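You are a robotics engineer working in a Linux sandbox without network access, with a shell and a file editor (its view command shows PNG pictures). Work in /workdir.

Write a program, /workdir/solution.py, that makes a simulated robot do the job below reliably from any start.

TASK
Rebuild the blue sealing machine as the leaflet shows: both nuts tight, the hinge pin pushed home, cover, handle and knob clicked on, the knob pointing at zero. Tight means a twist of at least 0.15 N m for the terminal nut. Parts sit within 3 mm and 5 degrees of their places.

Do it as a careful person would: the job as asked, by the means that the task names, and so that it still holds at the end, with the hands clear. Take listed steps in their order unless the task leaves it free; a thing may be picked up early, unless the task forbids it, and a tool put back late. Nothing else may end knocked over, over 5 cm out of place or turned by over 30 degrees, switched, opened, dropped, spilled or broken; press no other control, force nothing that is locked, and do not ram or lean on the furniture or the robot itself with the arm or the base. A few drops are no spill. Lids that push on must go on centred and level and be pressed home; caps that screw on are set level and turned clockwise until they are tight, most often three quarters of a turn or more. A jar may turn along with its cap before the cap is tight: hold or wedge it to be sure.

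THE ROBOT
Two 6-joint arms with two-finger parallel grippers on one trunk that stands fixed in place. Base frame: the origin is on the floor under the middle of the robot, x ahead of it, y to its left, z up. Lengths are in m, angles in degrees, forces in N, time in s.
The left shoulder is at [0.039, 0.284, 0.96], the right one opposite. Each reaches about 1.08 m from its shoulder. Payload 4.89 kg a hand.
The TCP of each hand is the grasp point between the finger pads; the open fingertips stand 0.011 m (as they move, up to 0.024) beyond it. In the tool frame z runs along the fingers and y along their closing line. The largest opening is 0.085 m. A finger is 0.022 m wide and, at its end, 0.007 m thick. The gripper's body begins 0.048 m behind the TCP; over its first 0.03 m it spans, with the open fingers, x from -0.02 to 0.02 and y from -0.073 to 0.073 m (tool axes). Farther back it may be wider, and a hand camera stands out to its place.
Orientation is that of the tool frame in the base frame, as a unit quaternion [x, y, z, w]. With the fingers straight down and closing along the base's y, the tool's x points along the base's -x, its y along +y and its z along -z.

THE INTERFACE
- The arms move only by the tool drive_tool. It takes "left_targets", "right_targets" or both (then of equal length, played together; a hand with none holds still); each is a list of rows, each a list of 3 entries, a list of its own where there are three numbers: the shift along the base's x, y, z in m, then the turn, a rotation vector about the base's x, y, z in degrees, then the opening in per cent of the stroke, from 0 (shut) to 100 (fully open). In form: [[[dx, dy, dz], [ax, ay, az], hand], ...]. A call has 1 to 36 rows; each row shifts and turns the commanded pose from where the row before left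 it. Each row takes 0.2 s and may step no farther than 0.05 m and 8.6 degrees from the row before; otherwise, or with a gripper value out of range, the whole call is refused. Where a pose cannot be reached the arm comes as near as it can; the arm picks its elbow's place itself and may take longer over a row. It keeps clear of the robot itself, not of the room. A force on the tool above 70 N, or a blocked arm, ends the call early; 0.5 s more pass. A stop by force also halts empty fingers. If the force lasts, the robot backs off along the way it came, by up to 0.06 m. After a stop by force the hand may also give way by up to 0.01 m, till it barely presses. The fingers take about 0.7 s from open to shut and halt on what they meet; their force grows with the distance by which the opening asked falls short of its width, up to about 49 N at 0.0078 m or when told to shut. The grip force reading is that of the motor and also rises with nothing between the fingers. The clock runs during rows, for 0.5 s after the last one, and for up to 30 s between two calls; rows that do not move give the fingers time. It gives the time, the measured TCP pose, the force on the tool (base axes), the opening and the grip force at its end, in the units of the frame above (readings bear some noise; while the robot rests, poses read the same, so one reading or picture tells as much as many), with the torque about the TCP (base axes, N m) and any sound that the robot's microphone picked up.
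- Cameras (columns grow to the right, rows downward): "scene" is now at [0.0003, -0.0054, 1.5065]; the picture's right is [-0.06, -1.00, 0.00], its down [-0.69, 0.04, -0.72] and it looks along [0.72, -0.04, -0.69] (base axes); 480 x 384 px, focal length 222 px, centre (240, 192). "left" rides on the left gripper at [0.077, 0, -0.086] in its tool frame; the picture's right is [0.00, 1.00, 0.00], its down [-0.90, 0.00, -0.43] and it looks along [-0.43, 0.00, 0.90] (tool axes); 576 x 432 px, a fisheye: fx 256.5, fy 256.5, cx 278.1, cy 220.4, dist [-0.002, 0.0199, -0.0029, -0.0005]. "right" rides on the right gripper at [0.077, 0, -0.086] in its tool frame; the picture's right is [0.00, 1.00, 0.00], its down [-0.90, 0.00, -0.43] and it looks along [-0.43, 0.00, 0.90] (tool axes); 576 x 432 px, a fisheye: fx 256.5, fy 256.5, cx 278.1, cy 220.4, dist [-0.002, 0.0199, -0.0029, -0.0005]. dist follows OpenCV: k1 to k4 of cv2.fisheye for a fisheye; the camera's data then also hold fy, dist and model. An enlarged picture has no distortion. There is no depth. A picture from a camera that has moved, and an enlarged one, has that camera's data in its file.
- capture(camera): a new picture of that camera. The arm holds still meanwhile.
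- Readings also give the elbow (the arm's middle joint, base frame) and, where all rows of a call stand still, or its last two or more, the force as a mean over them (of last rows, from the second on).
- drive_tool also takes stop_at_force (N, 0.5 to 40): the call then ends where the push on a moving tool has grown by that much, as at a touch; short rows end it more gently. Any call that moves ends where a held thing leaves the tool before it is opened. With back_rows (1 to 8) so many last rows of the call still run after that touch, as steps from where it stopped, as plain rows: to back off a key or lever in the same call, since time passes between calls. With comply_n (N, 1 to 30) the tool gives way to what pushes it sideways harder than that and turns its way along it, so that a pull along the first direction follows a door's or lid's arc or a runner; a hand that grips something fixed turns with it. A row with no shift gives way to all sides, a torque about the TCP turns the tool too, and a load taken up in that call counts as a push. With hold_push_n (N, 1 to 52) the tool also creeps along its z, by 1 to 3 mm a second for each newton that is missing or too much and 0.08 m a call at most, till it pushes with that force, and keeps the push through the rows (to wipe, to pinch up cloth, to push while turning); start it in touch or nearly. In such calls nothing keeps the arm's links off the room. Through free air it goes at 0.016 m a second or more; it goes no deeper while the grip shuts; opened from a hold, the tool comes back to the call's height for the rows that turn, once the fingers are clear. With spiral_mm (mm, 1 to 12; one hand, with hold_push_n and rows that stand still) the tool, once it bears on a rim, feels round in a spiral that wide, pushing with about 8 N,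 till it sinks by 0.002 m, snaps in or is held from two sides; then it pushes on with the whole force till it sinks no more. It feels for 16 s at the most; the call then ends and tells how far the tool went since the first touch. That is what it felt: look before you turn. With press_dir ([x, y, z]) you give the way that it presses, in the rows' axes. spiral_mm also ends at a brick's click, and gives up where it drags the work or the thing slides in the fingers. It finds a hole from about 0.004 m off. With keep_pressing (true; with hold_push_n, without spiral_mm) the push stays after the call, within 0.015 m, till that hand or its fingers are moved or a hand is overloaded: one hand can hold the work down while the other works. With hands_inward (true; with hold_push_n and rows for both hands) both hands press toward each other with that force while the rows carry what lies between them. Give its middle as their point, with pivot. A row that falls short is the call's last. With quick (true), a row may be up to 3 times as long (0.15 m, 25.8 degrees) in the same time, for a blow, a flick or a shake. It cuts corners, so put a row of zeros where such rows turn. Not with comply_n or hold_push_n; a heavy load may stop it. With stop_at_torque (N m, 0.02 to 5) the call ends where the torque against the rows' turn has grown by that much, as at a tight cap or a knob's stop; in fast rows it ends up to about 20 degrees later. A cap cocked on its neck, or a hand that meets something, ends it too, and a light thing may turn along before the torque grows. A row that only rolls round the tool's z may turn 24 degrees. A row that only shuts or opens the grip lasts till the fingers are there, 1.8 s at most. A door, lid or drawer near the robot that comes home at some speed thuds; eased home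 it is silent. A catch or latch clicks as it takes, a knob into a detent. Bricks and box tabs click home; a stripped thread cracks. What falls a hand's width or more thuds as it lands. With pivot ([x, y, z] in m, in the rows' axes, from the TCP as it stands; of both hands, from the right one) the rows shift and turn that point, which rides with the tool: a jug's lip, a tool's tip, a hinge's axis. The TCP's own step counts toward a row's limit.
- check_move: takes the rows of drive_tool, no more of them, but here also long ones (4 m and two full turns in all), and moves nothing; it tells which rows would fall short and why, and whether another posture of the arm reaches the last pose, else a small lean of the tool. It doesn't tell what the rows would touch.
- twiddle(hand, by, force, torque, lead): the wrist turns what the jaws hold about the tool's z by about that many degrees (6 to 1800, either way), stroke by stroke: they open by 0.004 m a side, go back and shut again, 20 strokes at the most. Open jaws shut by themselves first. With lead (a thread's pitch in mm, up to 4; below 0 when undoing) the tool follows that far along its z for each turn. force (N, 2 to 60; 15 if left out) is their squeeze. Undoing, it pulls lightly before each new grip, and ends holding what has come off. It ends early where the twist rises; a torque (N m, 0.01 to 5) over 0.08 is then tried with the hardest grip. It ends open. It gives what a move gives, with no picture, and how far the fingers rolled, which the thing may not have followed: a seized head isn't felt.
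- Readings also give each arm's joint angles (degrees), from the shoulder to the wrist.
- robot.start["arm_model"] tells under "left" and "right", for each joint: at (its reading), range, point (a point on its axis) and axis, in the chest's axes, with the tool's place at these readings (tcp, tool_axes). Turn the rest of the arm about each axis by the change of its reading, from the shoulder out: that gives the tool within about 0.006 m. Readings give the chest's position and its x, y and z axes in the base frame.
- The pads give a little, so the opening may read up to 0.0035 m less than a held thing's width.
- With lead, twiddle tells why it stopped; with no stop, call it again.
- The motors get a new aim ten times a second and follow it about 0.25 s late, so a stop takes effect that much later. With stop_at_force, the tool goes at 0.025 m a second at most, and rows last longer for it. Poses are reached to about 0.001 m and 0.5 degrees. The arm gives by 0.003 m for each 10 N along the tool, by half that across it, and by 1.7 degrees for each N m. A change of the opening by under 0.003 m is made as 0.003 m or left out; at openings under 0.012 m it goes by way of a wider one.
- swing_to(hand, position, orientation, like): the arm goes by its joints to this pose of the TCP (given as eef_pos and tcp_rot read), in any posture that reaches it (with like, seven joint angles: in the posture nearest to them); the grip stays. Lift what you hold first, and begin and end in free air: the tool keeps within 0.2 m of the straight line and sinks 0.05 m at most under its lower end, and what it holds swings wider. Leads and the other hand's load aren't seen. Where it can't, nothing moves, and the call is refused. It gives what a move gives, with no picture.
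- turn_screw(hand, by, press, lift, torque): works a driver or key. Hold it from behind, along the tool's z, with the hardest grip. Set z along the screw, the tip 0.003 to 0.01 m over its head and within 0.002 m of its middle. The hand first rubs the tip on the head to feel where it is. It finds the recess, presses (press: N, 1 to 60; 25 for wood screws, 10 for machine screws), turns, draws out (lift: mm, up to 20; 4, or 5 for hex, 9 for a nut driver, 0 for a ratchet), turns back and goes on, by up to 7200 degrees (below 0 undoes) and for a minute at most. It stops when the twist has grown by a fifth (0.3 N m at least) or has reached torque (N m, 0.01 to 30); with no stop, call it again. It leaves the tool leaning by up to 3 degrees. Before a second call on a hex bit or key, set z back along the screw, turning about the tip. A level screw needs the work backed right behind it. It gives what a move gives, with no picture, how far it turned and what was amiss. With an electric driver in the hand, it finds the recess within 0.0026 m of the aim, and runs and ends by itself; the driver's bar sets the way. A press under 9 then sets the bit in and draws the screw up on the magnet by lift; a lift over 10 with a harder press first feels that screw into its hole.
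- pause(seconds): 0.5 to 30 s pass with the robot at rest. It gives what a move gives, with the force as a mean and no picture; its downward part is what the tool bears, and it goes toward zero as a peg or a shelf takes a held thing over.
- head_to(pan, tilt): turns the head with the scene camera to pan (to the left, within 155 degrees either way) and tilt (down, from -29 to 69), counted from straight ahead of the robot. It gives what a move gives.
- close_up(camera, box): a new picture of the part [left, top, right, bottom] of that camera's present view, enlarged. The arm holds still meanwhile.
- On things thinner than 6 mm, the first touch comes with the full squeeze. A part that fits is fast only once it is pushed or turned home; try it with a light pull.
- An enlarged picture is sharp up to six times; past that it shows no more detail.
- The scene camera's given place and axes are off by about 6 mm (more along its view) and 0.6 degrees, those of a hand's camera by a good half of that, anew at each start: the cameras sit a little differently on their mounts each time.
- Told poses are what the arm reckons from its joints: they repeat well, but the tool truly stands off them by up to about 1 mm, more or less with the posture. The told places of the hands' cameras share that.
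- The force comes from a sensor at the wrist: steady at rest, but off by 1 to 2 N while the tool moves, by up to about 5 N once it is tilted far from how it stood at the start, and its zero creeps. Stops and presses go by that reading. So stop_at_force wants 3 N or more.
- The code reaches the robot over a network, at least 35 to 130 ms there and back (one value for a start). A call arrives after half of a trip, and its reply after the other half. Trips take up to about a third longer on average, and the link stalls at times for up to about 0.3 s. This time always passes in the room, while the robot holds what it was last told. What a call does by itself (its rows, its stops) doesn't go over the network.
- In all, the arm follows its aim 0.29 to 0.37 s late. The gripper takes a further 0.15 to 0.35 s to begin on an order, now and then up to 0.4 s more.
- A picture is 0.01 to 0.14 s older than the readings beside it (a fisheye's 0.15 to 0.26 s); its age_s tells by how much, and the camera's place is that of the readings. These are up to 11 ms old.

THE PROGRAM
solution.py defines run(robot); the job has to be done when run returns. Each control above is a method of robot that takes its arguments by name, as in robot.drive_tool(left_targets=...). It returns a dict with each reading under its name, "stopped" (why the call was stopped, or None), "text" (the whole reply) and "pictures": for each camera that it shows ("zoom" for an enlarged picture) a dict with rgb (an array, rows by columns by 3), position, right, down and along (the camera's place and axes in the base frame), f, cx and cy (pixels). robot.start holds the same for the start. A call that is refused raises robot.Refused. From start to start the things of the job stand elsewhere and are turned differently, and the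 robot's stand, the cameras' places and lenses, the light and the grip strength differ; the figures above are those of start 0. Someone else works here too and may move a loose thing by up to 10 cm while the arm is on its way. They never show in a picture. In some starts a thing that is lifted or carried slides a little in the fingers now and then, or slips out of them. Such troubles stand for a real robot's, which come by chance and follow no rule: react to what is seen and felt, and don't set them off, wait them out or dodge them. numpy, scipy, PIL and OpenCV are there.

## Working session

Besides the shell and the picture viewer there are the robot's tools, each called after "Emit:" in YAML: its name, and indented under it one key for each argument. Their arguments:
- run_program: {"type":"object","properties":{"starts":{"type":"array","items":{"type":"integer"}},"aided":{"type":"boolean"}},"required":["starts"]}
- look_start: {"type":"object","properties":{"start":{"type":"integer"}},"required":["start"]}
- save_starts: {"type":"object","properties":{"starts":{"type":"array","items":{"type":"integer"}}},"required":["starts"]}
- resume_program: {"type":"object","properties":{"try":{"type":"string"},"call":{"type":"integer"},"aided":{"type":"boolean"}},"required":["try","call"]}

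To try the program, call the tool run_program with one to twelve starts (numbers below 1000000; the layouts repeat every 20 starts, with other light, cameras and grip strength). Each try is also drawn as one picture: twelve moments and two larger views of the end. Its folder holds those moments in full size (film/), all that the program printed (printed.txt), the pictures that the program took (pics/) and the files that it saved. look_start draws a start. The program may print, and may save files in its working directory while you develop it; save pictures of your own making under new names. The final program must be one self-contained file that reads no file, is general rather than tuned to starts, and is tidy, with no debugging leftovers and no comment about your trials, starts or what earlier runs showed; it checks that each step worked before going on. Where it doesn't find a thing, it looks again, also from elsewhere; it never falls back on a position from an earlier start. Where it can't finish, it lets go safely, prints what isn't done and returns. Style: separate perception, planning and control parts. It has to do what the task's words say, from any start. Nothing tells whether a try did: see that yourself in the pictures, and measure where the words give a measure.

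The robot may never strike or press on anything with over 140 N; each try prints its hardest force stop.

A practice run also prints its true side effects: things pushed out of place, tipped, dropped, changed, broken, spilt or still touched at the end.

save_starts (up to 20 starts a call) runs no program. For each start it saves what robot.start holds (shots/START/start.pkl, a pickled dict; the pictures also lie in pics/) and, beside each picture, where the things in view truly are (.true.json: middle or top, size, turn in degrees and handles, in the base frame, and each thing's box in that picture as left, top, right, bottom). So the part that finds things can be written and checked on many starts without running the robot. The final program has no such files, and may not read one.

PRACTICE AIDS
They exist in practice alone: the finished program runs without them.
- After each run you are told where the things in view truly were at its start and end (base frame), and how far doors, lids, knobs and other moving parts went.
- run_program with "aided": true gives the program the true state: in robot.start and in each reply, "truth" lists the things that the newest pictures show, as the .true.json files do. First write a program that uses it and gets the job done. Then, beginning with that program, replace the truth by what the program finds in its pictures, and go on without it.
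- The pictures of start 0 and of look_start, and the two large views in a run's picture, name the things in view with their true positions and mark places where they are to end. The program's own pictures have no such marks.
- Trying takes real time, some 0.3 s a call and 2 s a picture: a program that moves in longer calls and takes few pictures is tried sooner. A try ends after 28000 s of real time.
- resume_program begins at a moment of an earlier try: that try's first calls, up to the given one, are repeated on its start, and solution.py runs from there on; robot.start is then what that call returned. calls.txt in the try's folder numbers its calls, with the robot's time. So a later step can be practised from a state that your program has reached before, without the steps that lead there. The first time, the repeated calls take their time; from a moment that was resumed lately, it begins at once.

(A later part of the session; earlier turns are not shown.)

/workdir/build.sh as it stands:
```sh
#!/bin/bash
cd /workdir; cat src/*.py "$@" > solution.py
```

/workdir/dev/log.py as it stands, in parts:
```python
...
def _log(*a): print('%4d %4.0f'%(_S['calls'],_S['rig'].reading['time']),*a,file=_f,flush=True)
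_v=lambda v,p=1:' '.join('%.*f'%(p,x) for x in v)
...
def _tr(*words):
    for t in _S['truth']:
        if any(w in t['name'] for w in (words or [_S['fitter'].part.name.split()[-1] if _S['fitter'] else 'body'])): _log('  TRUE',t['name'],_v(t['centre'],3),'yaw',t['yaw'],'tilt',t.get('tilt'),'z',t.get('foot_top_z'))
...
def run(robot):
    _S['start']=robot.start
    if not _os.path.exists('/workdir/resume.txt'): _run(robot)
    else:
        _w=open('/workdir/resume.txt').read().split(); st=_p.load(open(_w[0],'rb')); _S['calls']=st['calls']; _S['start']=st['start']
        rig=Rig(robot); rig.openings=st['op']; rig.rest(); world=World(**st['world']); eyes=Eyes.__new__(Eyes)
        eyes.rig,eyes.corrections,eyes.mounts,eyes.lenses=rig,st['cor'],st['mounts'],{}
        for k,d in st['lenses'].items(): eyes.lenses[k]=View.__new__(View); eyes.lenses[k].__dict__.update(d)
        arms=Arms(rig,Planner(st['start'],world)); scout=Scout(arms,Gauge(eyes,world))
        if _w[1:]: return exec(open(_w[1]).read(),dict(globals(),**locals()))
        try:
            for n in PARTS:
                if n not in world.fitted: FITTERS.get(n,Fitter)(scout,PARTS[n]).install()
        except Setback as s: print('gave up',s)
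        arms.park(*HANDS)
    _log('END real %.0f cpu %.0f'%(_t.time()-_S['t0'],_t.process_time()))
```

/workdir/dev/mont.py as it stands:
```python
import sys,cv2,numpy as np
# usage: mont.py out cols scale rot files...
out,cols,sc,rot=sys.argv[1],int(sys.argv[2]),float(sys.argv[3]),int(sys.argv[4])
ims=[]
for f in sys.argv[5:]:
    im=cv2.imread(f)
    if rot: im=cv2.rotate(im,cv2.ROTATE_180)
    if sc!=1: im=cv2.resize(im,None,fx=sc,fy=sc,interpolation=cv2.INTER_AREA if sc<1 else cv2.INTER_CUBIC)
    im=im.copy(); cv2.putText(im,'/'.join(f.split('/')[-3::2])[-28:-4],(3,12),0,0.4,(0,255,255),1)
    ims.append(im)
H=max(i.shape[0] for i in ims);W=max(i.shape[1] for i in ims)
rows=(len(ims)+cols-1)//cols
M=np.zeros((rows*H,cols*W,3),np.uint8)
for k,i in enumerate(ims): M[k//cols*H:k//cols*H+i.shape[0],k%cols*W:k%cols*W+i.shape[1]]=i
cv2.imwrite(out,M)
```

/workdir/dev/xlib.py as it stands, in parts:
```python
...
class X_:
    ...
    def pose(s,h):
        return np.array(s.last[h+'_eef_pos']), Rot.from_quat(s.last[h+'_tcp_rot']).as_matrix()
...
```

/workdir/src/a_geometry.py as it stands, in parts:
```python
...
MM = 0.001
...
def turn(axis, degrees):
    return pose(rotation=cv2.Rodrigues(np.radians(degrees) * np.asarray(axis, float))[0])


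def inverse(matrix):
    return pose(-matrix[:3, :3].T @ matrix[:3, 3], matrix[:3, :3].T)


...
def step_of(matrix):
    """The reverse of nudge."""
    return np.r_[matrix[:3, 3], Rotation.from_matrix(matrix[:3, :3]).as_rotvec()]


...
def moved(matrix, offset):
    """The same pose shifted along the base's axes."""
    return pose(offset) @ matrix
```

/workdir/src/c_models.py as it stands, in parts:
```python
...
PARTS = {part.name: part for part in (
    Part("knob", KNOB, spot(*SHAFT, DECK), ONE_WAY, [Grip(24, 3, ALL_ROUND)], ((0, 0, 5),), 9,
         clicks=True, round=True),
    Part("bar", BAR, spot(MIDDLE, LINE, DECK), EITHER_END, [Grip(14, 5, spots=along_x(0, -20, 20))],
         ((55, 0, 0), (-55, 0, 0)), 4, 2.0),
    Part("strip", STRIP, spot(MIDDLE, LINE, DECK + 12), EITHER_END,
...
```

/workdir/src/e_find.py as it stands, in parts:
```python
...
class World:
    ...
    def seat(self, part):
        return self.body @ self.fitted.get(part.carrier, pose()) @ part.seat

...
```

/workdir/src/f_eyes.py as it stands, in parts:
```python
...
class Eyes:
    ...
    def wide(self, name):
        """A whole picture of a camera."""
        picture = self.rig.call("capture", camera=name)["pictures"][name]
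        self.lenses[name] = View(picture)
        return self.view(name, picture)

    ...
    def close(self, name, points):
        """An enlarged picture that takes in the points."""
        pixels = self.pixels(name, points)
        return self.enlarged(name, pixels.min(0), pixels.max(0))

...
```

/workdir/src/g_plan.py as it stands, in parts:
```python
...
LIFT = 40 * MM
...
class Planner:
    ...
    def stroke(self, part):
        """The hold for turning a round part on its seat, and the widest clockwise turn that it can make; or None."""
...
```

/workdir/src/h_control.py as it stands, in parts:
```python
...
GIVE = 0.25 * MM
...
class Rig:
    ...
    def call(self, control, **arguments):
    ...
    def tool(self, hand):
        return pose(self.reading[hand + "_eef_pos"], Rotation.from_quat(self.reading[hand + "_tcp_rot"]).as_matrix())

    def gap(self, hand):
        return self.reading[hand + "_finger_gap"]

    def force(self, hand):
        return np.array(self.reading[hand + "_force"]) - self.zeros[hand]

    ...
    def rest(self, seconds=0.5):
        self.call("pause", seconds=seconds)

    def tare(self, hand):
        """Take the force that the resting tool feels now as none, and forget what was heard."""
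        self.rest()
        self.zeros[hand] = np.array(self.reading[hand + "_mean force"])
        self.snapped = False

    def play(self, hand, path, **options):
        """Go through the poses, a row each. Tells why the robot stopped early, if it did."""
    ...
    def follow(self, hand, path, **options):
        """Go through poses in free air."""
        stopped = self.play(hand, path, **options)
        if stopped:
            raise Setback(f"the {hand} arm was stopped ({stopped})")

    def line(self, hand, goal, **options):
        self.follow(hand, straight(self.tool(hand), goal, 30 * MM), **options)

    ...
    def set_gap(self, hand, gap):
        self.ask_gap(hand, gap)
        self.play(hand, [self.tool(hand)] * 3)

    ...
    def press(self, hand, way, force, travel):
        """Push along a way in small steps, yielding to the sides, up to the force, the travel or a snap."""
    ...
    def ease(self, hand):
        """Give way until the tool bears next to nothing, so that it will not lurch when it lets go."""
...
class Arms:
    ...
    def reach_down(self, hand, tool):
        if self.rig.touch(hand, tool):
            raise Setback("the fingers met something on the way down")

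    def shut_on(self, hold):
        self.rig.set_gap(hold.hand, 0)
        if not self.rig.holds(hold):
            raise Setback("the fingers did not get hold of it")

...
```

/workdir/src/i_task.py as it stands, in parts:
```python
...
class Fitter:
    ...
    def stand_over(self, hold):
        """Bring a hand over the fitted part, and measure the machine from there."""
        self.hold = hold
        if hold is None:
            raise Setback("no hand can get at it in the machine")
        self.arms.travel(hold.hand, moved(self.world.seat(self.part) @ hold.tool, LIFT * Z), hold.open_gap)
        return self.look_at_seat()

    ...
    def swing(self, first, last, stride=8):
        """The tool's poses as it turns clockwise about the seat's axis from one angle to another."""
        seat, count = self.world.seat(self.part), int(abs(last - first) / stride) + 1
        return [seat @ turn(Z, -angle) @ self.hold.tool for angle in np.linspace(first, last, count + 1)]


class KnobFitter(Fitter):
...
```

Emit:
resume_program:
  try: "029_start5"
  call: 130
  aided: true

```text
start 5: the program ran to its end; ended at 247 s after 80 calls; force stops 0; side effects: bs pad is still touched; picture: runs/030_start5/film.png
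truly, at the start (base frame, m): sealing machine body middle [0.812, -0.003, 0.781], turned 84.0 degrees; insulating bar middle [0.645, -0.02, 0.736], turned -106.0 degrees; heating strip middle [0.712, 0.001, 0.748], turned -97.0 degrees; pressing arm middle [0.686, -0.235, 0.751], turned -90.0 degrees; hinge pin middle [0.792, -0.251, 0.755], turned -125.0 degrees; terminal nut middle [0.869, 0.3, 0.736], turned 38.0 degrees; terminal nut middle [0.927, 0.178, 0.736], turned 85.0 degrees; strip cover middle [0.806, 0.246, 0.738], turned -86.0 degrees; arm handle middle [0.947, 0.246, 0.737], turned -106.0 degrees; timer knob middle [0.824, -0.389, 0.738], turned 168.0 degrees; year block middle [0.702, -0.48, 0.753], turned -96.0 degrees; pin rest middle [0.791, -0.251, 0.743], turned -125.0 degrees; day block middle [0.756, -0.486, 0.753], turned -96.0 degrees; month block middle [0.696, -0.534, 0.753], turned -96.0 degrees; month block middle [0.75, -0.54, 0.753], turned -96.0 degrees; type board middle [0.723, -0.537, 0.734], turned -96.0 degrees
truly, at the end (base frame, m): sealing machine body middle [0.812, -0.003, 0.781], turned 84.0 degrees; insulating bar middle [0.646, -0.02, 0.792], turned -106.0 degrees; heating strip middle [0.712, 0.001, 0.748], turned -97.0 degrees; pressing arm middle [0.686, -0.235, 0.751], turned -90.0 degrees; hinge pin middle [0.792, -0.251, 0.755], turned -125.0 degrees; terminal nut middle [0.869, 0.3, 0.736], turned 38.0 degrees; terminal nut middle [0.927, 0.178, 0.736], turned 85.0 degrees; strip cover middle [0.806, 0.246, 0.738], turned -86.0 degrees; arm handle middle [0.947, 0.246, 0.737], turned -106.0 degrees; timer knob middle [0.84, -0.036, 0.788], turned 88.0 degrees; strip rest middle [0.712, 0.001, 0.738],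 turned -97.0 degrees; pin rest middle [0.791, -0.251, 0.743], turned -125.0 degrees; leaflet middle [0.984, -0.132, 0.863], turned -101.0 degrees
```

```bash
cd /workdir; ./lg 030_start5 all | cut -c1-130
```

```text
 135  178    f001_machine d -0.3 -0.2 0.2 0.0 -0.0 0.0 sup 0.85 n 506
 135  178   TRUE timer knob 0.840 -0.036 0.788 yaw 84.0 tilt 0 z [0.78, 0.796]
 139  184        F 0 -0 0 M 0.02 0.06 0.04 gap 0.0
 140  185        F 0 -0 0 M -0.02 0.07 0.02 gap 0.0
 141  186        F -0 0 0 M -0.01 0.06 0.03 gap 0.0
 142  187        F -0 -0 -0 M 0.04 0.00 0.04 gap 0.0
 143  188        F -0 1 2 M -0.09 0.02 0.02 gap 0.0
 144  189        F -1 0 6 M -0.08 0.08 0.02 gap 0.0
 145  190        F -1 -0 8 M -0.12 0.13 0.02 gap 0.0
 146  191        F -4 -1 11 M -0.08 0.19 0.02 gap 0.0
 147  192        F -4 -2 15 M -0.06 0.20 0.02 gap 0.0
 148  193        F -2 0 16 M 0.03 0.17 0.05 gap 0.0
 149  194        F -3 1 20 M -0.03 0.17 0.03 gap 0.0
 150  195        F -1 -0 23 M -0.02 0.17 0.03 gap 0.0
 151  196        F -2 -0 26 M -0.04 0.20 0.03 gap 0.0
 152  197        F -2 -1 29 M -0.02 0.25 0.02 gap 0.0
 153  198        F -3 -1 33 M -0.05 0.26 0.02 gap 0.0
 154  199        F -4 -1 36 M -0.07 0.33 0.01 gap 0.0
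 155  200        F -2 -0 39 M -0.03 0.29 0.02 gap 0.0
 156  201        F -3 -3 42 M -0.04 0.34 0.03 gap 0.0
 157  202        F -3 -1 45 M -0.04 0.32 0.02 gap 0.0
 158  203        F -2 -2 48 M -0.02 0.34 0.04 gap 0.0
 159  204        F -1 -0 51 M 0.00 0.34 0.02 gap 0.0
 160  205        F -3 -2 55 M -0.10 0.42 0.02 gap 0.0
 161  206        F -3 -1 58 M 0.00 0.37 0.03 gap 0.0
 162  207        F -3 -1 61 M -0.02 0.43 0.03 gap 0.0
 163  208        F -1 -1 63 M -0.05 0.36 0.03 gap 0.0
 164  209        F -1 -1 64 M -0.04 0.39 0.03 gap 0.0
 165  210        F 6 3 39 M 0.09 0.10 0.02 gap 0.0
 166  211        F 7 4 22 M 0.09 0.00 0.01 gap 0.0
 167  212        F 6 2 14 M 0.10 -0.05 -0.01 gap 0.0
 168  213        F 2 1 8 M 0.09 0.00 0.02 gap 0.0
 169  214        F 0 1 5 M 0.07 -0.07 0.04 gap 0.0
 173  218   TRUE timer knob 0.840 -0.036 0.788 yaw 88.0 tilt 0 z [0.78, 0.796]
 173  218  plan right lean 0 yaw 0 at 0 0 10 cost 0.0 src 0.646 -0.020 0.729 74 
 177  225    f002_loose d -0.1 0.7 -0.4 -0.0 -0.0 0.0 sup 0.92 n 58
 180  227    f003_loose d -0.1 -0.2 0.2 -0.0 -0.0 0.1 sup 0.90 n 60
 180  227   TRUE insulating bar 0.645 -0.020 0.736 yaw -106.0 tilt 0 z [0.73, 0.742]
 182  231   shut gap 13.9 force 48
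 184  232 z 0.763 gap 13.9
 184  232   TRUE insulating bar 0.646 -0.020 0.740 yaw -106.0 tilt 0 z [0.734, 0.746]
 186  233 z 0.767 gap 13.9
 186  233   TRUE insulating bar 0.646 -0.020 0.744 yaw -106.0 tilt 0 z [0.738, 0.75]
 188  234 z 0.771 gap 13.9
 188  234   TRUE insulating bar 0.646 -0.020 0.748 yaw -106.0 tilt 0 z [0.742, 0.754]
 190  236 z 0.775 gap 13.9
 190  236   TRUE insulating bar 0.646 -0.020 0.752 yaw -106.0 tilt 0 z [0.746, 0.758]
 192  237 z 0.778 gap 13.9
 192  237   TRUE insulating bar 0.646 -0.020 0.756 yaw -106.0 tilt 0 z [0.75, 0.762]
 194  238 z 0.782 gap 13.9
 194  238   TRUE insulating bar 0.646 -0.020 0.760 yaw -106.0 tilt 0 z [0.754, 0.766]
 196  239 z 0.786 gap 13.9
 196  239   TRUE insulating bar 0.646 -0.020 0.764 yaw -106.0 tilt 0 z [0.758, 0.77]
 198  240 z 0.791 gap 13.9
 198  240   TRUE insulating bar 0.646 -0.020 0.768 yaw -106.0 tilt 0 z [0.762, 0.774]
 200  241 z 0.794 gap 13.9
 200  241   TRUE insulating bar 0.646 -0.020 0.772 yaw -106.0 tilt 0 z [0.766, 0.778]
 202  242 z 0.798 gap 13.9
 202  242   TRUE insulating bar 0.646 -0.020 0.776 yaw -106.0 tilt 0 z [0.77, 0.782]
 204  244 z 0.802 gap 13.9
 204  244   TRUE insulating bar 0.646 -0.020 0.780 yaw -106.0 tilt 0 z [0.774, 0.786]
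 206  245 z 0.806 gap 13.9
 206  245   TRUE insulating bar 0.646 -0.020 0.784 yaw -106.0 tilt 0 z [0.778, 0.79]
 208  246 z 0.810 gap 13.9
 208  246   TRUE insulating bar 0.646 -0.020 0.788 yaw -106.0 tilt 0 z [0.782, 0.794]
 210  247 z 0.815 gap 13.9
 210  247   TRUE insulating bar 0.646 -0.020 0.792 yaw -106.0 tilt 0 z [0.786, 0.798]
```

```bash
cd /workdir && cat > dev/e31.py <<'E'
F=KnobFitter(scout,PARTS['knob']); part=F.part
hold,sweep=F.planner.stroke(part); F.stand_over(hold); h=hold.hand; _log('sweep',sweep)
path=F.swing(0,sweep,8)
rig.line(h,moved(path[0],LIFT*Z)); arms.reach_down(h,path[0]); rig.tare(h); arms.shut_on(hold)
def st(s): _log(s,_v(step_of(inverse(world.seat(part))@rig.tool(h)@inverse(hold.tool))*_U),'F',_v(rig.force(h)),'M',_v(rig.reading[h+'_torque'],2))
st('shut')
for k in range(3): rig.play(h,[moved(rig.tool(h),1.5*MM*Z)]); st('pull')
eyes.wide(h); _tr('knob')
r=rig.call('drive_tool',**{h+'_targets':[[[0,0,0],[0,0,0],0]]*10},hold_push_n=25,spiral_mm=2,press_dir=[0,0,-1]); _log(r['text'][:400]); st('spiral')
eyes.wide(h); _tr('knob')
for n in range(4):
    for a in range(int(sweep/20)):
        T=rig.tool(h); c=pose(world.seat(part)[:3,3])
        rig.play(h,[c@turn(Z,-b)@inverse(c)@T for b in (5,10,15,20)],hold_push_n=25,press_dir=[0,0,-1]); st('turn')
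        if rig.snapped: break
    rig.ease(h); rig.set_gap(h,.034); eyes.wide(h); _tr('knob')
    if rig.snapped: break
    rig.follow(h,path[::-1][1:],quick=True); arms.shut_on(hold)
E
echo /workdir/runs/029_start5/state_bar.pkl /workdir/dev/e31.py > resume.txt; ./build.sh dev/log.py
```

```text
(no output)
```

Emit:
resume_program:
  try: "029_start5"
  call: 130
  aided: true

```text
start 5: the program ran to its end; ended at 200 s after 21 calls; force stops 1, the hardest at 70 N; side effects: none; picture: runs/031_start5/film.png
truly, at the start (base frame, m): sealing machine body middle [0.812, -0.003, 0.781], turned 84.0 degrees; insulating bar middle [0.645, -0.02, 0.736], turned -106.0 degrees; heating strip middle [0.712, 0.001, 0.748], turned -97.0 degrees; pressing arm middle [0.686, -0.235, 0.751], turned -90.0 degrees; hinge pin middle [0.792, -0.251, 0.755], turned -125.0 degrees; terminal nut middle [0.869, 0.3, 0.736], turned 38.0 degrees; terminal nut middle [0.927, 0.178, 0.736], turned 85.0 degrees; strip cover middle [0.806, 0.246, 0.738], turned -86.0 degrees; arm handle middle [0.947, 0.246, 0.737], turned -106.0 degrees; timer knob middle [0.824, -0.389, 0.738], turned 168.0 degrees; year block middle [0.702, -0.48, 0.753], turned -96.0 degrees; pin rest middle [0.791, -0.251, 0.743], turned -125.0 degrees; day block middle [0.756, -0.486, 0.753], turned -96.0 degrees; month block middle [0.696, -0.534, 0.753], turned -96.0 degrees; month block middle [0.75, -0.54, 0.753], turned -96.0 degrees; type board middle [0.723, -0.537, 0.734], turned -96.0 degrees
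truly, at the end (base frame, m): sealing machine body middle [0.812, -0.003, 0.781], turned 83.0 degrees; insulating bar middle [0.645, -0.02, 0.736], turned -106.0 degrees; heating strip middle [0.712, 0.001, 0.748], turned -97.0 degrees; pressing arm middle [0.686, -0.235, 0.751], turned -90.0 degrees; hinge pin middle [0.792, -0.251, 0.755], turned -125.0 degrees; terminal nut middle [0.869, 0.3, 0.736], turned 38.0 degrees; terminal nut middle [0.927, 0.178, 0.736], turned 85.0 degrees; strip cover middle [0.806, 0.246, 0.738], turned -86.0 degrees; arm handle middle [0.947, 0.246, 0.737], turned -106.0 degrees; timer knob middle [0.839, -0.036, 0.787], turned 60.0 degrees; strip rest middle [0.712, 0.001, 0.738], turned -97.0 degrees; leaflet middle [0.984, -0.132, 0.863], turned -101.0 degrees; pin rest middle [0.791, -0.251, 0.743], turned -125.0 degrees
```

```bash
cd /workdir; ./lg 031_start5 all | cut -c1-230
```

```text
 136  177    f001_machine d -0.1 0.4 -0.2 0.1 0.0 0.0 sup 0.87 n 313
 136  177 sweep 120
 140  184   shut gap 24.0 force 48
 140  184 shut -0.2 0.1 0.0 0.3 0.1 0.2 F -0.0 -0.3 -0.3 M 0.15 -0.09 0.00
 141  185 pull -0.1 -0.1 1.1 0.3 0.1 0.2 F -0.2 0.1 -0.2 M 0.07 -0.11 -0.03
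 142  186 pull -0.1 0.1 2.3 0.3 0.1 0.2 F 0.4 0.4 0.1 M 0.03 -0.03 -0.02
 143  187 pull -0.2 0.0 4.6 0.3 0.1 0.2 F 0.3 0.0 -0.1 M 0.09 -0.06 -0.02
 144  187   TRUE timer knob 0.839 -0.036 0.793 yaw 85.0 tilt 0 z [0.785, 0.801]
 145  194    ! drive_tool stopped: stopped in row 10 (right hand): it sank and bears again, or is held from two sides; the commanded pose is now the measured one heard: N
 145  194 time: 193.7
left_eef_pos: [0.3402, 0.3792, 1.1001]
left_tcp_rot: [0.0, 1.0, 0.002, 0.003]
left_force: [0.1, -0.7, -0.9]
left_mean force: [0.0, -0.81, -0.65]
left_torque: [0.11, 0.01, 0.0]
left_finger_gap: 0.0852
left_grasp_force: 0.0
left_joint angles: [-19.9, -34.8, 0.0, 120.0, 85.6, 90.1, -19.9]
left_elbow: [-0.1659, 0.331, 1.3091]
right_eef_pos: [0.8388, -0.0404, 0.8062]
right_tcp_rot: [-0.664,
 145  194 spiral -0.7 -0.3 0.1 -0.5 -1.0 0.1 F 0.8 0.3 3.0 M 0.12 0.02 0.02
 146  194   TRUE timer knob 0.839 -0.036 0.789 yaw 85.0 tilt 1 z [0.78, 0.797]
 147  195 turn -0.3 -0.6 -0.4 -1.1 -1.2 -19.7 F -4.4 -3.0 24.3 M 0.19 0.01 0.05
 148  197    ! drive_tool stopped: stopped in row 4 (right hand): the force on the tool passed its limit at 70 N (the readings are from after the stop); the commanded pos
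 148  197 turn -0.5 -0.0 -1.4 -0.8 -1.0 -26.2 F -3.1 0.0 3.8 M 0.08 -0.03 0.02
 149  198        F -3 1 1 M 0.08 -0.04 0.02 gap 24.0
 151  200   TRUE timer knob 0.839 -0.036 0.787 yaw 60.0 tilt 0 z [0.779, 0.795]
```

```bash
cd /workdir && grep '!' runs/031_start5/log.txt; cat > dev/e31.py <<'E'
F=KnobFitter(scout,PARTS['knob']); part=F.part
hold,sweep=F.planner.stroke(part); F.stand_over(hold); h=hold.hand; _log('sweep',sweep)
path=F.swing(0,sweep,8)
rig.line(h,moved(path[0],LIFT*Z)); arms.reach_down(h,path[0]); rig.tare(h); arms.shut_on(hold)
def st(s): _log(s,_v(step_of(inverse(world.seat(part))@rig.tool(h)@inverse(hold.tool))*_U),'F',_v(rig.force(h)),'M',_v(rig.reading[h+'_torque'],2))
st('shut')
rig.press(h,-Z,24,.005); c=pose(world.seat(part)[:3,3])
for a in range(22):
    f=rig.force(h)
    rig.play(h,[moved(c@turn(Z,-5)@inverse(c)@rig.tool(h),GIVE*.7*(f-24*Z))]); st('turn')
    if rig.snapped: break
rig.ease(h); rig.set_gap(h,.034); eyes.wide(h); _tr('knob')
E
```

```text
 145  194    ! drive_tool stopped: stopped in row 10 (right hand): it sank and bears again, or is held from two sides; the commanded pose is now the measured one heard: None
 148  197    ! drive_tool stopped: stopped in row 4 (right hand): the force on the tool passed its limit at 70 N (the readings are from after the stop); the commanded pose is now the measured one heard: snap
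```

Emit:
resume_program:
  try: "029_start5"
  call: 130
  aided: true

```text
start 5: the program ran to its end; ended at 200 s after 26 calls; force stops 0; side effects: none; picture: runs/032_start5/film.png
truly, at the start (base frame, m): sealing machine body middle [0.812, -0.003, 0.781], turned 84.0 degrees; insulating bar middle [0.645, -0.02, 0.736], turned -106.0 degrees; heating strip middle [0.712, 0.001, 0.748], turned -97.0 degrees; pressing arm middle [0.686, -0.235, 0.751], turned -90.0 degrees; hinge pin middle [0.792, -0.251, 0.755], turned -125.0 degrees; terminal nut middle [0.869, 0.3, 0.736], turned 38.0 degrees; terminal nut middle [0.927, 0.178, 0.736], turned 85.0 degrees; strip cover middle [0.806, 0.246, 0.738], turned -86.0 degrees; arm handle middle [0.947, 0.246, 0.737], turned -106.0 degrees; timer knob middle [0.824, -0.389, 0.738], turned 168.0 degrees; year block middle [0.702, -0.48, 0.753], turned -96.0 degrees; pin rest middle [0.791, -0.251, 0.743], turned -125.0 degrees; day block middle [0.756, -0.486, 0.753], turned -96.0 degrees; month block middle [0.696, -0.534, 0.753], turned -96.0 degrees; month block middle [0.75, -0.54, 0.753], turned -96.0 degrees; type board middle [0.723, -0.537, 0.734], turned -96.0 degrees
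truly, at the end (base frame, m): sealing machine body middle [0.812, -0.003, 0.781], turned 84.0 degrees; insulating bar middle [0.645, -0.02, 0.736], turned -106.0 degrees; heating strip middle [0.712, 0.001, 0.748], turned -97.0 degrees; pressing arm middle [0.686, -0.235, 0.751], turned -90.0 degrees; hinge pin middle [0.792, -0.251, 0.755], turned -125.0 degrees; terminal nut middle [0.869, 0.3, 0.736], turned 38.0 degrees; terminal nut middle [0.927, 0.178, 0.736], turned 85.0 degrees; strip cover middle [0.806, 0.246, 0.738], turned -86.0 degrees; arm handle middle [0.947, 0.246, 0.737], turned -106.0 degrees; timer knob middle [0.84, -0.036, 0.787], turned 80.0 degrees; strip rest middle [0.712, 0.001, 0.738], turned -97.0 degrees; leaflet middle [0.984, -0.132, 0.863], turned -101.0 degrees; pin rest middle [0.791, -0.251, 0.743], turned -125.0 degrees
```

```bash
cd /workdir; ./lg 032_start5 | cut -c1-230
```

```text
 136  177    f001_machine d -0.1 0.4 -0.2 0.1 0.0 0.0 sup 0.87 n 313
 136  177 sweep 120
 140  184   shut gap 24.0 force 48
 140  184 shut -0.2 0.1 0.0 0.3 0.1 0.2 F -0.2 0.1 -0.2 M 0.08 -0.11 -0.01
 149  193    ! drive_tool stopped: None heard: snap
 149  193 turn -0.2 -0.2 -1.6 -0.3 -0.4 -4.7 F -1.7 -0.3 24.5 M 0.05 0.03 0.03
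 156  200   TRUE timer knob 0.840 -0.036 0.787 yaw 80.0 tilt 0 z [0.779, 0.795]
```

```bash
cd /workdir && ./lg 032_start5 all | sed -n 3,18p | cut -c1-130; ./lg 029_start5 all | awk '$1>=120 && $1<=130'; sed -n '55,71p' runs/029_start5/calls.txt | tr '\n' ' '
```

```text
 140  184   shut gap 24.0 force 48
 140  184 shut -0.2 0.1 0.0 0.3 0.1 0.2 F -0.2 0.1 -0.2 M 0.08 -0.11 -0.01
 141  185        F -1 -0 3 M 0.13 -0.09 0.00 gap 24.0
 142  186        F -1 -0 6 M 0.12 -0.06 0.00 gap 24.0
 143  187        F -0 -1 10 M 0.13 -0.08 0.00 gap 24.0
 144  188        F -1 -2 13 M 0.17 -0.05 0.00 gap 24.0
 145  189        F -2 -2 17 M 0.12 -0.01 0.00 gap 24.0
 146  190        F -2 -0 20 M 0.19 -0.02 0.00 gap 24.0
 147  191        F -4 -0 23 M 0.16 0.01 0.01 gap 24.0
 148  192        F -2 -1 25 M 0.20 -0.06 0.00 gap 24.0
 149  193    ! drive_tool stopped: None heard: snap
 149  193 turn -0.2 -0.2 -1.6 -0.3 -0.4 -4.7 F -1.7 -0.3 24.5 M 0.05 0.03 0.03
 150  194        F 3 1 14 M 0.07 -0.09 0.02 gap 24.0
 151  195        F 4 2 7 M 0.06 -0.21 0.00 gap 24.0
 152  196        F 2 0 4 M 0.04 -0.18 -0.02 gap 24.0
 153  197        F 3 -0 3 M 0.07 -0.22 -0.01 gap 24.0
 120  158    f015_machine d 0.3 0.1 -0.1 0.1 0.0 -0.0 sup 0.88 n 307
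 124  165   shut gap 24.0 force 48
 130  171    f016_machine d 0.3 0.0 -0.0 0.1 0.0 -0.0 sup 0.87 n 346
 130  171    f017_fitted d -0.0 -0.0 1.7 -0.2 0.7 0.9 sup 0.89 n 137
 130  171 ===== bar real 277 cpu 18
 130  171  plan right lean 0 yaw 0 at 0 0 10 cost 0.0 src 0.646 -0.020 0.729 74 
55 86.1 s pause 56 87.1 s drive_tool 57 88.1 s drive_tool 58 89.1 s drive_tool 59 90.1 s drive_tool 60 91.1 s drive_tool 61 92.1 s drive_tool 62 93.1 s drive_tool 63 94.1 s drive_tool 64 95.1 s drive_tool 65 96.1 s drive_tool 66 97.1 s drive_tool 67 98.1 s drive_tool 68 99.1 s drive_tool 69 100.1 s drive_tool 70 101.1 s drive_tool 71 102.1 s drive_tool 
```

```bash
cd /workdir && cat > dev/e31.py <<'E'
F=KnobFitter(scout,PARTS['knob']); part=F.part
hold,sweep=F.planner.stroke(part); F.stand_over(hold); h=hold.hand; _log('sweep',sweep)
path=F.swing(40,sweep,8)
rig.line(h,moved(path[0],LIFT*Z)); arms.reach_down(h,path[0]); rig.tare(h); arms.shut_on(hold)
def st(s): _log(s,_v(step_of(inverse(world.seat(part))@rig.tool(h)@inverse(hold.tool))*_U),'F',_v(rig.force(h)),'M',_v(rig.reading[h+'_torque'],2))
st('shut')
rig.press(h,-Z,24,.005); c=pose(world.seat(part)[:3,3]); st('pressed')
rig.rest(3); st('waited')
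for d in (X,-X,-X,X,Y,-Y,-Y,Y):
    if rig.snapped: break
    f=rig.force(h); rig.play(h,[moved(rig.tool(h),d*MM+GIVE*.7*(f[2]-25)*Z)]); st('wiggle')
for a in range(7):
    if rig.snapped: break
    f=rig.force(h)
    rig.play(h,[moved(c@turn(Z,5)@inverse(c)@rig.tool(h),GIVE*.7*(f-25*Z))]); st('turn')
rig.ease(h); rig.set_gap(h,.034); eyes.wide(h); _tr('knob')
E
```

```text
(no output)
```

Emit:
resume_program:
  try: "029_start5"
  call: 130
  aided: true

```text
start 5: the program ran to its end; ended at 218 s after 40 calls; force stops 0; side effects: none; picture: runs/033_start5/film.png
truly, at the start (base frame, m): sealing machine body middle [0.812, -0.003, 0.781], turned 84.0 degrees; insulating bar middle [0.645, -0.02, 0.736], turned -106.0 degrees; heating strip middle [0.712, 0.001, 0.748], turned -97.0 degrees; pressing arm middle [0.686, -0.235, 0.751], turned -90.0 degrees; hinge pin middle [0.792, -0.251, 0.755], turned -125.0 degrees; terminal nut middle [0.869, 0.3, 0.736], turned 38.0 degrees; terminal nut middle [0.927, 0.178, 0.736], turned 85.0 degrees; strip cover middle [0.806, 0.246, 0.738], turned -86.0 degrees; arm handle middle [0.947, 0.246, 0.737], turned -106.0 degrees; timer knob middle [0.824, -0.389, 0.738], turned 168.0 degrees; year block middle [0.702, -0.48, 0.753], turned -96.0 degrees; pin rest middle [0.791, -0.251, 0.743], turned -125.0 degrees; day block middle [0.756, -0.486, 0.753], turned -96.0 degrees; month block middle [0.696, -0.534, 0.753], turned -96.0 degrees; month block middle [0.75, -0.54, 0.753], turned -96.0 degrees; type board middle [0.723, -0.537, 0.734], turned -96.0 degrees
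truly, at the end (base frame, m): sealing machine body middle [0.812, -0.003, 0.781], turned 84.0 degrees; insulating bar middle [0.645, -0.02, 0.736], turned -106.0 degrees; heating strip middle [0.712, 0.001, 0.748], turned -97.0 degrees; pressing arm middle [0.686, -0.235, 0.751], turned -90.0 degrees; hinge pin middle [0.792, -0.251, 0.755], turned -125.0 degrees; terminal nut middle [0.869, 0.3, 0.736], turned 38.0 degrees; terminal nut middle [0.927, 0.178, 0.736], turned 85.0 degrees; strip cover middle [0.806, 0.246, 0.738], turned -86.0 degrees; arm handle middle [0.947, 0.246, 0.737], turned -106.0 degrees; timer knob middle [0.839, -0.036, 0.788], turned 120.0 degrees; strip rest middle [0.712, 0.001, 0.738], turned -97.0 degrees; leaflet middle [0.984, -0.132, 0.863], turned -101.0 degrees; pin rest middle [0.791, -0.251, 0.743], turned -125.0 degrees
```

```bash
cd /workdir; ./lg 033_start5 | cut -c1-230
```

```text
 135  176    f001_machine d -0.0 0.0 -0.0 0.1 0.0 -0.0 sup 0.87 n 314
 135  176 sweep 120
 139  184   shut gap 23.5 force 48
 139  184 shut 0.1 0.2 0.1 -0.1 -0.2 -39.8 F 0.1 -0.3 0.0 M 0.12 -0.03 0.04
 147  192 pressed 0.0 -0.5 -0.3 -0.7 -0.8 -39.8 F -1.2 -1.0 24.5 M 0.14 -0.07 0.03
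 148  195 waited 0.0 -0.5 -0.3 -0.7 -0.8 -39.8 F -1.0 -1.1 24.3 M 0.16 -0.04 0.04
 149  196 wiggle 0.1 -0.5 -0.3 -0.5 -0.6 -39.8 F -3.9 -2.8 25.6 M 0.12 0.05 0.05
 150  197 wiggle 0.0 -0.5 -0.3 -0.7 -0.8 -39.8 F -0.9 -1.1 24.6 M 0.15 -0.02 0.04
 151  198 wiggle 0.0 -0.5 -0.3 -0.7 -0.8 -39.8 F -1.0 -1.2 24.4 M 0.17 -0.02 0.05
 152  199 wiggle 0.0 -0.5 -0.3 -0.7 -0.8 -39.8 F -1.0 -1.2 24.2 M 0.18 -0.04 0.05
 153  200 wiggle 0.1 -0.5 -0.3 -0.8 -0.7 -39.8 F -1.7 -3.1 24.7 M 0.08 -0.01 0.04
 154  201 wiggle 0.1 -0.5 -0.3 -0.7 -0.8 -39.8 F -1.1 -1.2 24.7 M 0.15 -0.05 0.03
 155  202 wiggle -0.0 -0.6 -0.3 -0.6 -0.9 -39.8 F -2.1 1.0 24.5 M 0.21 -0.01 0.05
 156  203 wiggle -0.1 -0.6 -0.3 -0.7 -0.8 -39.8 F -0.9 -0.7 24.5 M 0.13 -0.02 0.04
 157  204 turn 0.2 -0.5 -0.3 -0.4 -0.9 -35.2 F 0.2 -1.1 25.8 M 0.16 0.06 0.05
 158  205 turn 0.1 -0.3 -0.4 -0.5 -0.9 -30.2 F -3.1 0.1 25.6 M 0.03 0.01 0.02
 159  206 turn 0.2 -0.1 -0.4 -0.4 -0.8 -24.9 F -1.1 -1.2 25.6 M 0.08 0.02 0.01
 160  208 turn 0.3 -0.1 -0.4 -0.4 -0.8 -20.1 F -0.3 -1.3 25.1 M 0.19 -0.07 0.01
 161  209 turn 0.1 0.1 -0.4 -0.6 -0.6 -14.9 F -0.2 1.0 24.4 M 0.10 -0.05 0.00
 162  210 turn 0.2 0.2 -0.2 -0.3 -0.8 -10.0 F -1.2 -1.4 24.7 M 0.11 -0.17 -0.01
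 163  211 turn 0.1 0.4 -0.2 -0.6 -0.9 -5.1 F 0.6 0.3 24.3 M 0.24 0.01 0.01
 170  218   TRUE timer knob 0.839 -0.036 0.788 yaw 120.0 tilt 0 z [0.78, 0.796]
```

```bash
cd /workdir && cat > dev/e31.py <<'E'
F=KnobFitter(scout,PARTS['knob']); part=F.part
hold,sweep=F.planner.stroke(part); F.stand_over(hold); h=hold.hand; _log('sweep',sweep)
path=F.swing(sweep,0,8)
rig.line(h,moved(path[0],LIFT*Z)); arms.reach_down(h,path[0]); rig.tare(h)
def st(s): _log(s,_v(step_of(inverse(world.seat(part))@rig.tool(h)@inverse(hold.tool))*_U),'F',_v(rig.force(h)),'M',_v(rig.reading[h+'_torque'],2))
c=pose(world.seat(part)[:3,3])
for n in range(4):
    arms.shut_on(hold); rig.press(h,-Z,25,.005)
    for a in range(15):
        if rig.snapped: break
        f=rig.force(h)
        rig.play(h,[moved(c@turn(Z,8)@inverse(c)@rig.tool(h),GIVE*.7*(f-27*Z))])
        if a%5==4 or rig.snapped: st('turn')
    rig.ease(h); rig.set_gap(h,.034); eyes.wide(h); _tr('knob')
    if rig.snapped: break
    rig.follow(h,path[::-1][1:])
E
```

```text
(no output)
```

Emit:
resume_program:
  try: "029_start5"
  call: 130
  aided: true

```text
start 5: the program ran to its end; ended at 202 s after 25 calls; force stops 0; side effects: none; picture: runs/034_start5/film.png
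truly, at the start (base frame, m): sealing machine body middle [0.812, -0.003, 0.781], turned 84.0 degrees; insulating bar middle [0.645, -0.02, 0.736], turned -106.0 degrees; heating strip middle [0.712, 0.001, 0.748], turned -97.0 degrees; pressing arm middle [0.686, -0.235, 0.751], turned -90.0 degrees; hinge pin middle [0.792, -0.251, 0.755], turned -125.0 degrees; terminal nut middle [0.869, 0.3, 0.736], turned 38.0 degrees; terminal nut middle [0.927, 0.178, 0.736], turned 85.0 degrees; strip cover middle [0.806, 0.246, 0.738], turned -86.0 degrees; arm handle middle [0.947, 0.246, 0.737], turned -106.0 degrees; timer knob middle [0.824, -0.389, 0.738], turned 168.0 degrees; year block middle [0.702, -0.48, 0.753], turned -96.0 degrees; pin rest middle [0.791, -0.251, 0.743], turned -125.0 degrees; day block middle [0.756, -0.486, 0.753], turned -96.0 degrees; month block middle [0.696, -0.534, 0.753], turned -96.0 degrees; month block middle [0.75, -0.54, 0.753], turned -96.0 degrees; type board middle [0.723, -0.537, 0.734], turned -96.0 degrees
truly, at the end (base frame, m): sealing machine body middle [0.812, -0.003, 0.781], turned 84.0 degrees; insulating bar middle [0.645, -0.02, 0.736], turned -106.0 degrees; heating strip middle [0.712, 0.001, 0.748], turned -97.0 degrees; pressing arm middle [0.686, -0.235, 0.751], turned -90.0 degrees; hinge pin middle [0.792, -0.251, 0.755], turned -125.0 degrees; terminal nut middle [0.869, 0.3, 0.736], turned 38.0 degrees; terminal nut middle [0.927, 0.178, 0.736], turned 85.0 degrees; strip cover middle [0.806, 0.246, 0.738], turned -86.0 degrees; arm handle middle [0.947, 0.246, 0.737], turned -106.0 degrees; timer knob middle [0.84, -0.036, 0.787], turned 91.0 degrees; strip rest middle [0.712, 0.001, 0.738],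 turned -97.0 degrees; leaflet middle [0.984, -0.132, 0.863], turned -101.0 degrees; pin rest middle [0.791, -0.251, 0.743], turned -125.0 degrees
```

```bash
cd /workdir; ./lg 034_start5 | cut -c1-230
```

```text
 135  176    f001_machine d -0.0 0.0 -0.0 0.1 0.0 -0.0 sup 0.87 n 314
 135  176 sweep 120
 139  186   shut gap 24.0 force 48
 148  195    ! drive_tool stopped: None heard: snap
 148  195 turn -0.2 -0.2 -1.1 -0.7 -1.1 -112.1 F -0.4 0.2 22.6 M 0.04 -0.10 0.01
 155  202   TRUE timer knob 0.840 -0.036 0.787 yaw 91.0 tilt 0 z [0.779, 0.795]
```

```bash
cd /workdir; cat > dev/e31.py <<'E'
h='right'; rig.openings[h]=0
_log(robot.start['text'][-900:].replace('\n','; ')); _S['truth']=robot.start.get('truth',[]); _tr('bar')
for k in range(3):
    eyes.wide(h); _log('t %.2f gap %.1f'%(rig.reading['time'],rig.gap(h)*1000),_v(rig.tool(h)[:3,3],3)); _tr('bar')
    eyes.close('scene',np.array([[.5,-.2,.7],[.8,.2,.8]])); _log('t %.2f'%rig.reading['time']); _tr('bar')
rig.set_gap(h,.03); eyes.wide(h); _tr('bar')
E
sed -i "s/rig.openings=st\['op'\]; rig.rest();/rig.openings=st['op']; _S['rig']=rig; _w[1:] or rig.rest();/" dev/log.py; ./build.sh dev/log.py
```

```text
(no output)
```

Emit:
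resume_program:
  try: "029_start5"
  call: 139
  aided: true

```text
start 5: the program ran to its end; ended at 186 s after 8 calls; force stops 0; side effects: none; picture: runs/035_start5/film.png
truly, at the start (base frame, m): sealing machine body middle [0.812, -0.003, 0.781], turned 84.0 degrees; insulating bar middle [0.645, -0.02, 0.736], turned -106.0 degrees; heating strip middle [0.712, 0.001, 0.748], turned -97.0 degrees; pressing arm middle [0.686, -0.235, 0.751], turned -90.0 degrees; hinge pin middle [0.792, -0.251, 0.755], turned -125.0 degrees; terminal nut middle [0.869, 0.3, 0.736], turned 38.0 degrees; terminal nut middle [0.927, 0.178, 0.736], turned 85.0 degrees; strip cover middle [0.806, 0.246, 0.738], turned -86.0 degrees; arm handle middle [0.947, 0.246, 0.737], turned -106.0 degrees; timer knob middle [0.824, -0.389, 0.738], turned 168.0 degrees; year block middle [0.702, -0.48, 0.753], turned -96.0 degrees; pin rest middle [0.791, -0.251, 0.743], turned -125.0 degrees; day block middle [0.756, -0.486, 0.753], turned -96.0 degrees; month block middle [0.696, -0.534, 0.753], turned -96.0 degrees; month block middle [0.75, -0.54, 0.753], turned -96.0 degrees; type board middle [0.723, -0.537, 0.734], turned -96.0 degrees
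truly, at the end (base frame, m): sealing machine body middle [0.812, -0.003, 0.781], turned 84.0 degrees; insulating bar middle [0.638, -0.019, 0.736], turned -112.0 degrees; heating strip middle [0.712, 0.001, 0.748], turned -97.0 degrees; pressing arm middle [0.686, -0.235, 0.751], turned -90.0 degrees; hinge pin middle [0.792, -0.251, 0.755], turned -125.0 degrees; terminal nut middle [0.869, 0.3, 0.736], turned 38.0 degrees; terminal nut middle [0.927, 0.178, 0.736], turned 85.0 degrees; strip cover middle [0.806, 0.246, 0.738], turned -86.0 degrees; arm handle middle [0.947, 0.246, 0.737], turned -106.0 degrees; timer knob middle [0.84, -0.036, 0.788], turned 84.0 degrees; strip rest middle [0.712, 0.001, 0.738], turned -97.0 degrees; pin rest middle [0.791, -0.251, 0.743], turned -125.0 degrees; leaflet middle [0.984, -0.132, 0.863], turned -101.0 degrees
```

```bash
cd /workdir; cat runs/035_start5/log.txt; ls runs/035_start5/pics | tail -20 | tr '\n' ' '
```

```text
 130  183 time: 183.0; left_eef_pos: [0.3403, 0.3792, 1.1001]; left_tcp_rot: [0.0, 1.0, 0.002, 0.003]; left_force: [-0.3, -0.9, -0.4]; left_torque: [0.12, -0.03, -0.01]; left_finger_gap: 0.0852; left_grasp_force: 0.1; left_joint angles: [-19.9, -34.8, 0.0, 120.0, 85.6, 90.1, -19.9]; left_elbow: [-0.1659, 0.331, 1.3091]; right_eef_pos: [0.6451, -0.0197, 0.7988]; right_tcp_rot: [-0.602, 0.799, 0.0, 0.001]; right_force: [0.1, -0.6, -0.5]; right_torque: [0.09, 0.01, -0.01]; right_finger_gap: 0.0139; right_grasp_force: 47.7; right_joint angles: [23.5, 41.8, 0.0, 85.3, 127.1, 89.9, -50.6]; right_elbow: [0.317, -0.3007, 1.277]; right joints allow a turn about the tool's z of: [220.0, -120.0]; chest position: [-0.0001, 0.0, 0.9599]; chest axes: [[1.0, 0.0, 0.0001], [0.0, 1.0, 0.0], [-0.0001, 0.0, 1.0]]; head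 pan, tilt: [-15.6, 38.4]
 130  183   TRUE insulating bar 0.645 -0.020 0.776 yaw -106.0 tilt 0 z [0.77, 0.782]
 131  183 t 183.00 gap 13.9 0.645 -0.020 0.799
 131  183   TRUE insulating bar 0.645 -0.020 0.776 yaw -106.0 tilt 0 z [0.77, 0.782]
 132  183 t 183.00
 132  183   TRUE insulating bar 0.645 -0.020 0.776 yaw -106.0 tilt 0 z [0.77, 0.782]
 133  183 t 183.00 gap 13.9 0.645 -0.020 0.799
 133  183   TRUE insulating bar 0.645 -0.020 0.776 yaw -106.0 tilt 0 z [0.77, 0.782]
 134  183 t 183.00
 134  183   TRUE insulating bar 0.645 -0.020 0.776 yaw -106.0 tilt 0 z [0.77, 0.782]
 135  183 t 183.00 gap 13.9 0.645 -0.020 0.799
 135  183   TRUE insulating bar 0.645 -0.020 0.776 yaw -106.0 tilt 0 z [0.77, 0.782]
 136  183 t 183.00
 136  183   TRUE insulating bar 0.645 -0.020 0.776 yaw -106.0 tilt 0 z [0.77, 0.782]
 138  186   TRUE insulating bar 0.638 -0.019 0.736 yaw -112.0 tilt 0 z [0.73, 0.742]
168_right.json 168_right.png 169_zoom.json 169_zoom.png 170_right.json 170_right.png 171_zoom.json 171_zoom.png 172_right.json 172_right.png 173_zoom.json 173_zoom.png 175_right.json 175_right.png 
```

```bash
cd /workdir && ./lg 029_start4 all | awk '($1>=113 && $1<=146)||($1>=188&&$1<=204)' | cut -c1-110; python3 dev/mont.py /tmp/m.png 1 0.8 0 runs/029_start4/f021_held.jpg runs/029_start4/f023_held.jpg runs/029_start5/f019_loose.jpg
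```

```text
 113  168    f021_held d -3.6 -0.5 1.2 -0.0 -1.3 0.0 sup 0.78 n 215
 113  168    f022_machine d 0.3 -0.7 0.5 -0.2 0.0 -0.0 sup 0.79 n 427
 120  179   aligned -0.11 -0.23 0.20 0.21 -0.24 0.25
 122  181       0.1 0.1 4.8 0.1 0.0 -0.2 F 0 -0 1 M 0.06 0.00 0.01 gap 13.9
 123  182       0.2 0.2 4.5 0.2 -0.4 -0.2 F -1 -0 4 M -0.11 -0.02 -0.01 gap 13.9
 124  183       0.3 0.2 4.3 0.1 -0.6 -0.2 F -1 -0 6 M -0.28 0.05 -0.03 gap 13.9
 125  184       0.1 0.2 4.5 0.1 -0.3 -0.2 F -1 -0 3 M -0.17 -0.03 -0.01 gap 13.9
 126  185       0.1 0.2 4.5 0.1 -0.3 -0.2 F -0 -0 3 M -0.10 -0.01 0.00 gap 13.9
 127  186       0.1 0.1 4.7 0.0 -0.1 -0.2 F -0 -0 1 M 0.01 -0.04 0.01 gap 13.9
 132  188    f023_held d 1.5 0.2 -2.1 -0.0 -1.0 -0.0 sup 0.80 n 212
 132  188    f024_machine d -0.0 0.1 0.1 -0.2 -0.0 -0.0 sup 0.81 n 444
 137  196   aligned 0.16 0.07 -0.21 0.19 0.07 -0.55
 139  198       -0.1 0.4 4.9 0.1 -0.2 -0.0 F 0 0 -0 M 0.03 0.02 0.01 gap 13.9
 140  199       -0.2 0.4 3.0 0.1 -0.2 -0.0 F 0 -0 -1 M 0.07 -0.01 0.01 gap 13.9
 141  200       0.0 0.6 0.8 0.1 -0.2 -0.0 F -0 0 0 M 0.04 -0.03 -0.01 gap 13.9
 142  201       -0.2 0.6 -0.3 0.2 -0.1 -0.0 F -1 -0 3 M -0.12 0.02 -0.01 gap 13.9
 143  202       -0.2 0.6 -0.3 0.2 -0.1 -0.0 F -1 -1 5 M -0.19 0.07 0.06 gap 13.9
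 144  203        F 1 0 1 M 0.08 0.03 -0.01 gap 13.9
 188  266   aligned 0.15 -0.30 -0.11 0.06 -0.30 0.18
 190  268       0.2 0.0 15.7 0.0 0.1 0.0 F -0 0 -0 M 0.05 -0.03 0.01 gap 4.8
 191  269       0.0 0.0 13.6 0.0 0.1 0.0 F 0 0 -0 M 0.01 0.03 0.01 gap 4.8
 192  270       0.1 0.1 11.7 0.0 0.1 0.0 F 0 0 -0 M 0.06 0.00 0.00 gap 4.8
 193  271       -0.1 -0.0 9.7 0.0 0.1 0.0 F 0 -0 -0 M 0.11 0.04 0.01 gap 4.8
 194  272       0.0 -0.1 7.6 0.0 0.1 0.0 F -0 -0 0 M 0.09 -0.04 0.01 gap 4.8
 195  273       0.0 0.1 5.4 0.0 0.1 0.0 F -0 -0 0 M 0.07 -0.01 0.01 gap 4.8
 196  274       0.2 0.0 3.8 0.0 0.1 0.0 F -0 -0 0 M 0.10 -0.07 0.00 gap 4.8
 197  275       0.0 0.0 1.6 -0.1 0.1 0.0 F -0 -0 -0 M 0.08 -0.03 0.02 gap 4.8
 198  276       -0.1 -0.2 -0.4 0.0 0.1 0.0 F -0 -0 -0 M 0.08 -0.02 0.02 gap 4.8
 199  277       -0.1 -0.0 -1.2 0.0 0.1 0.0 F -1 -0 2 M 0.12 -0.01 0.02 gap 4.8
 200  278       -0.1 -0.0 -1.2 0.0 0.1 0.0 F -1 -1 4 M 0.10 0.00 0.01 gap 4.8
 201  279       -0.1 -0.0 -1.2 0.0 0.1 0.0 F -2 -1 6 M 0.13 0.00 0.03 gap 4.8
 202  280        F -1 -1 4 M 0.12 -0.03 0.03 gap 4.8
 203  281        F 1 -0 3 M 0.11 -0.08 -0.01 gap 4.8
```

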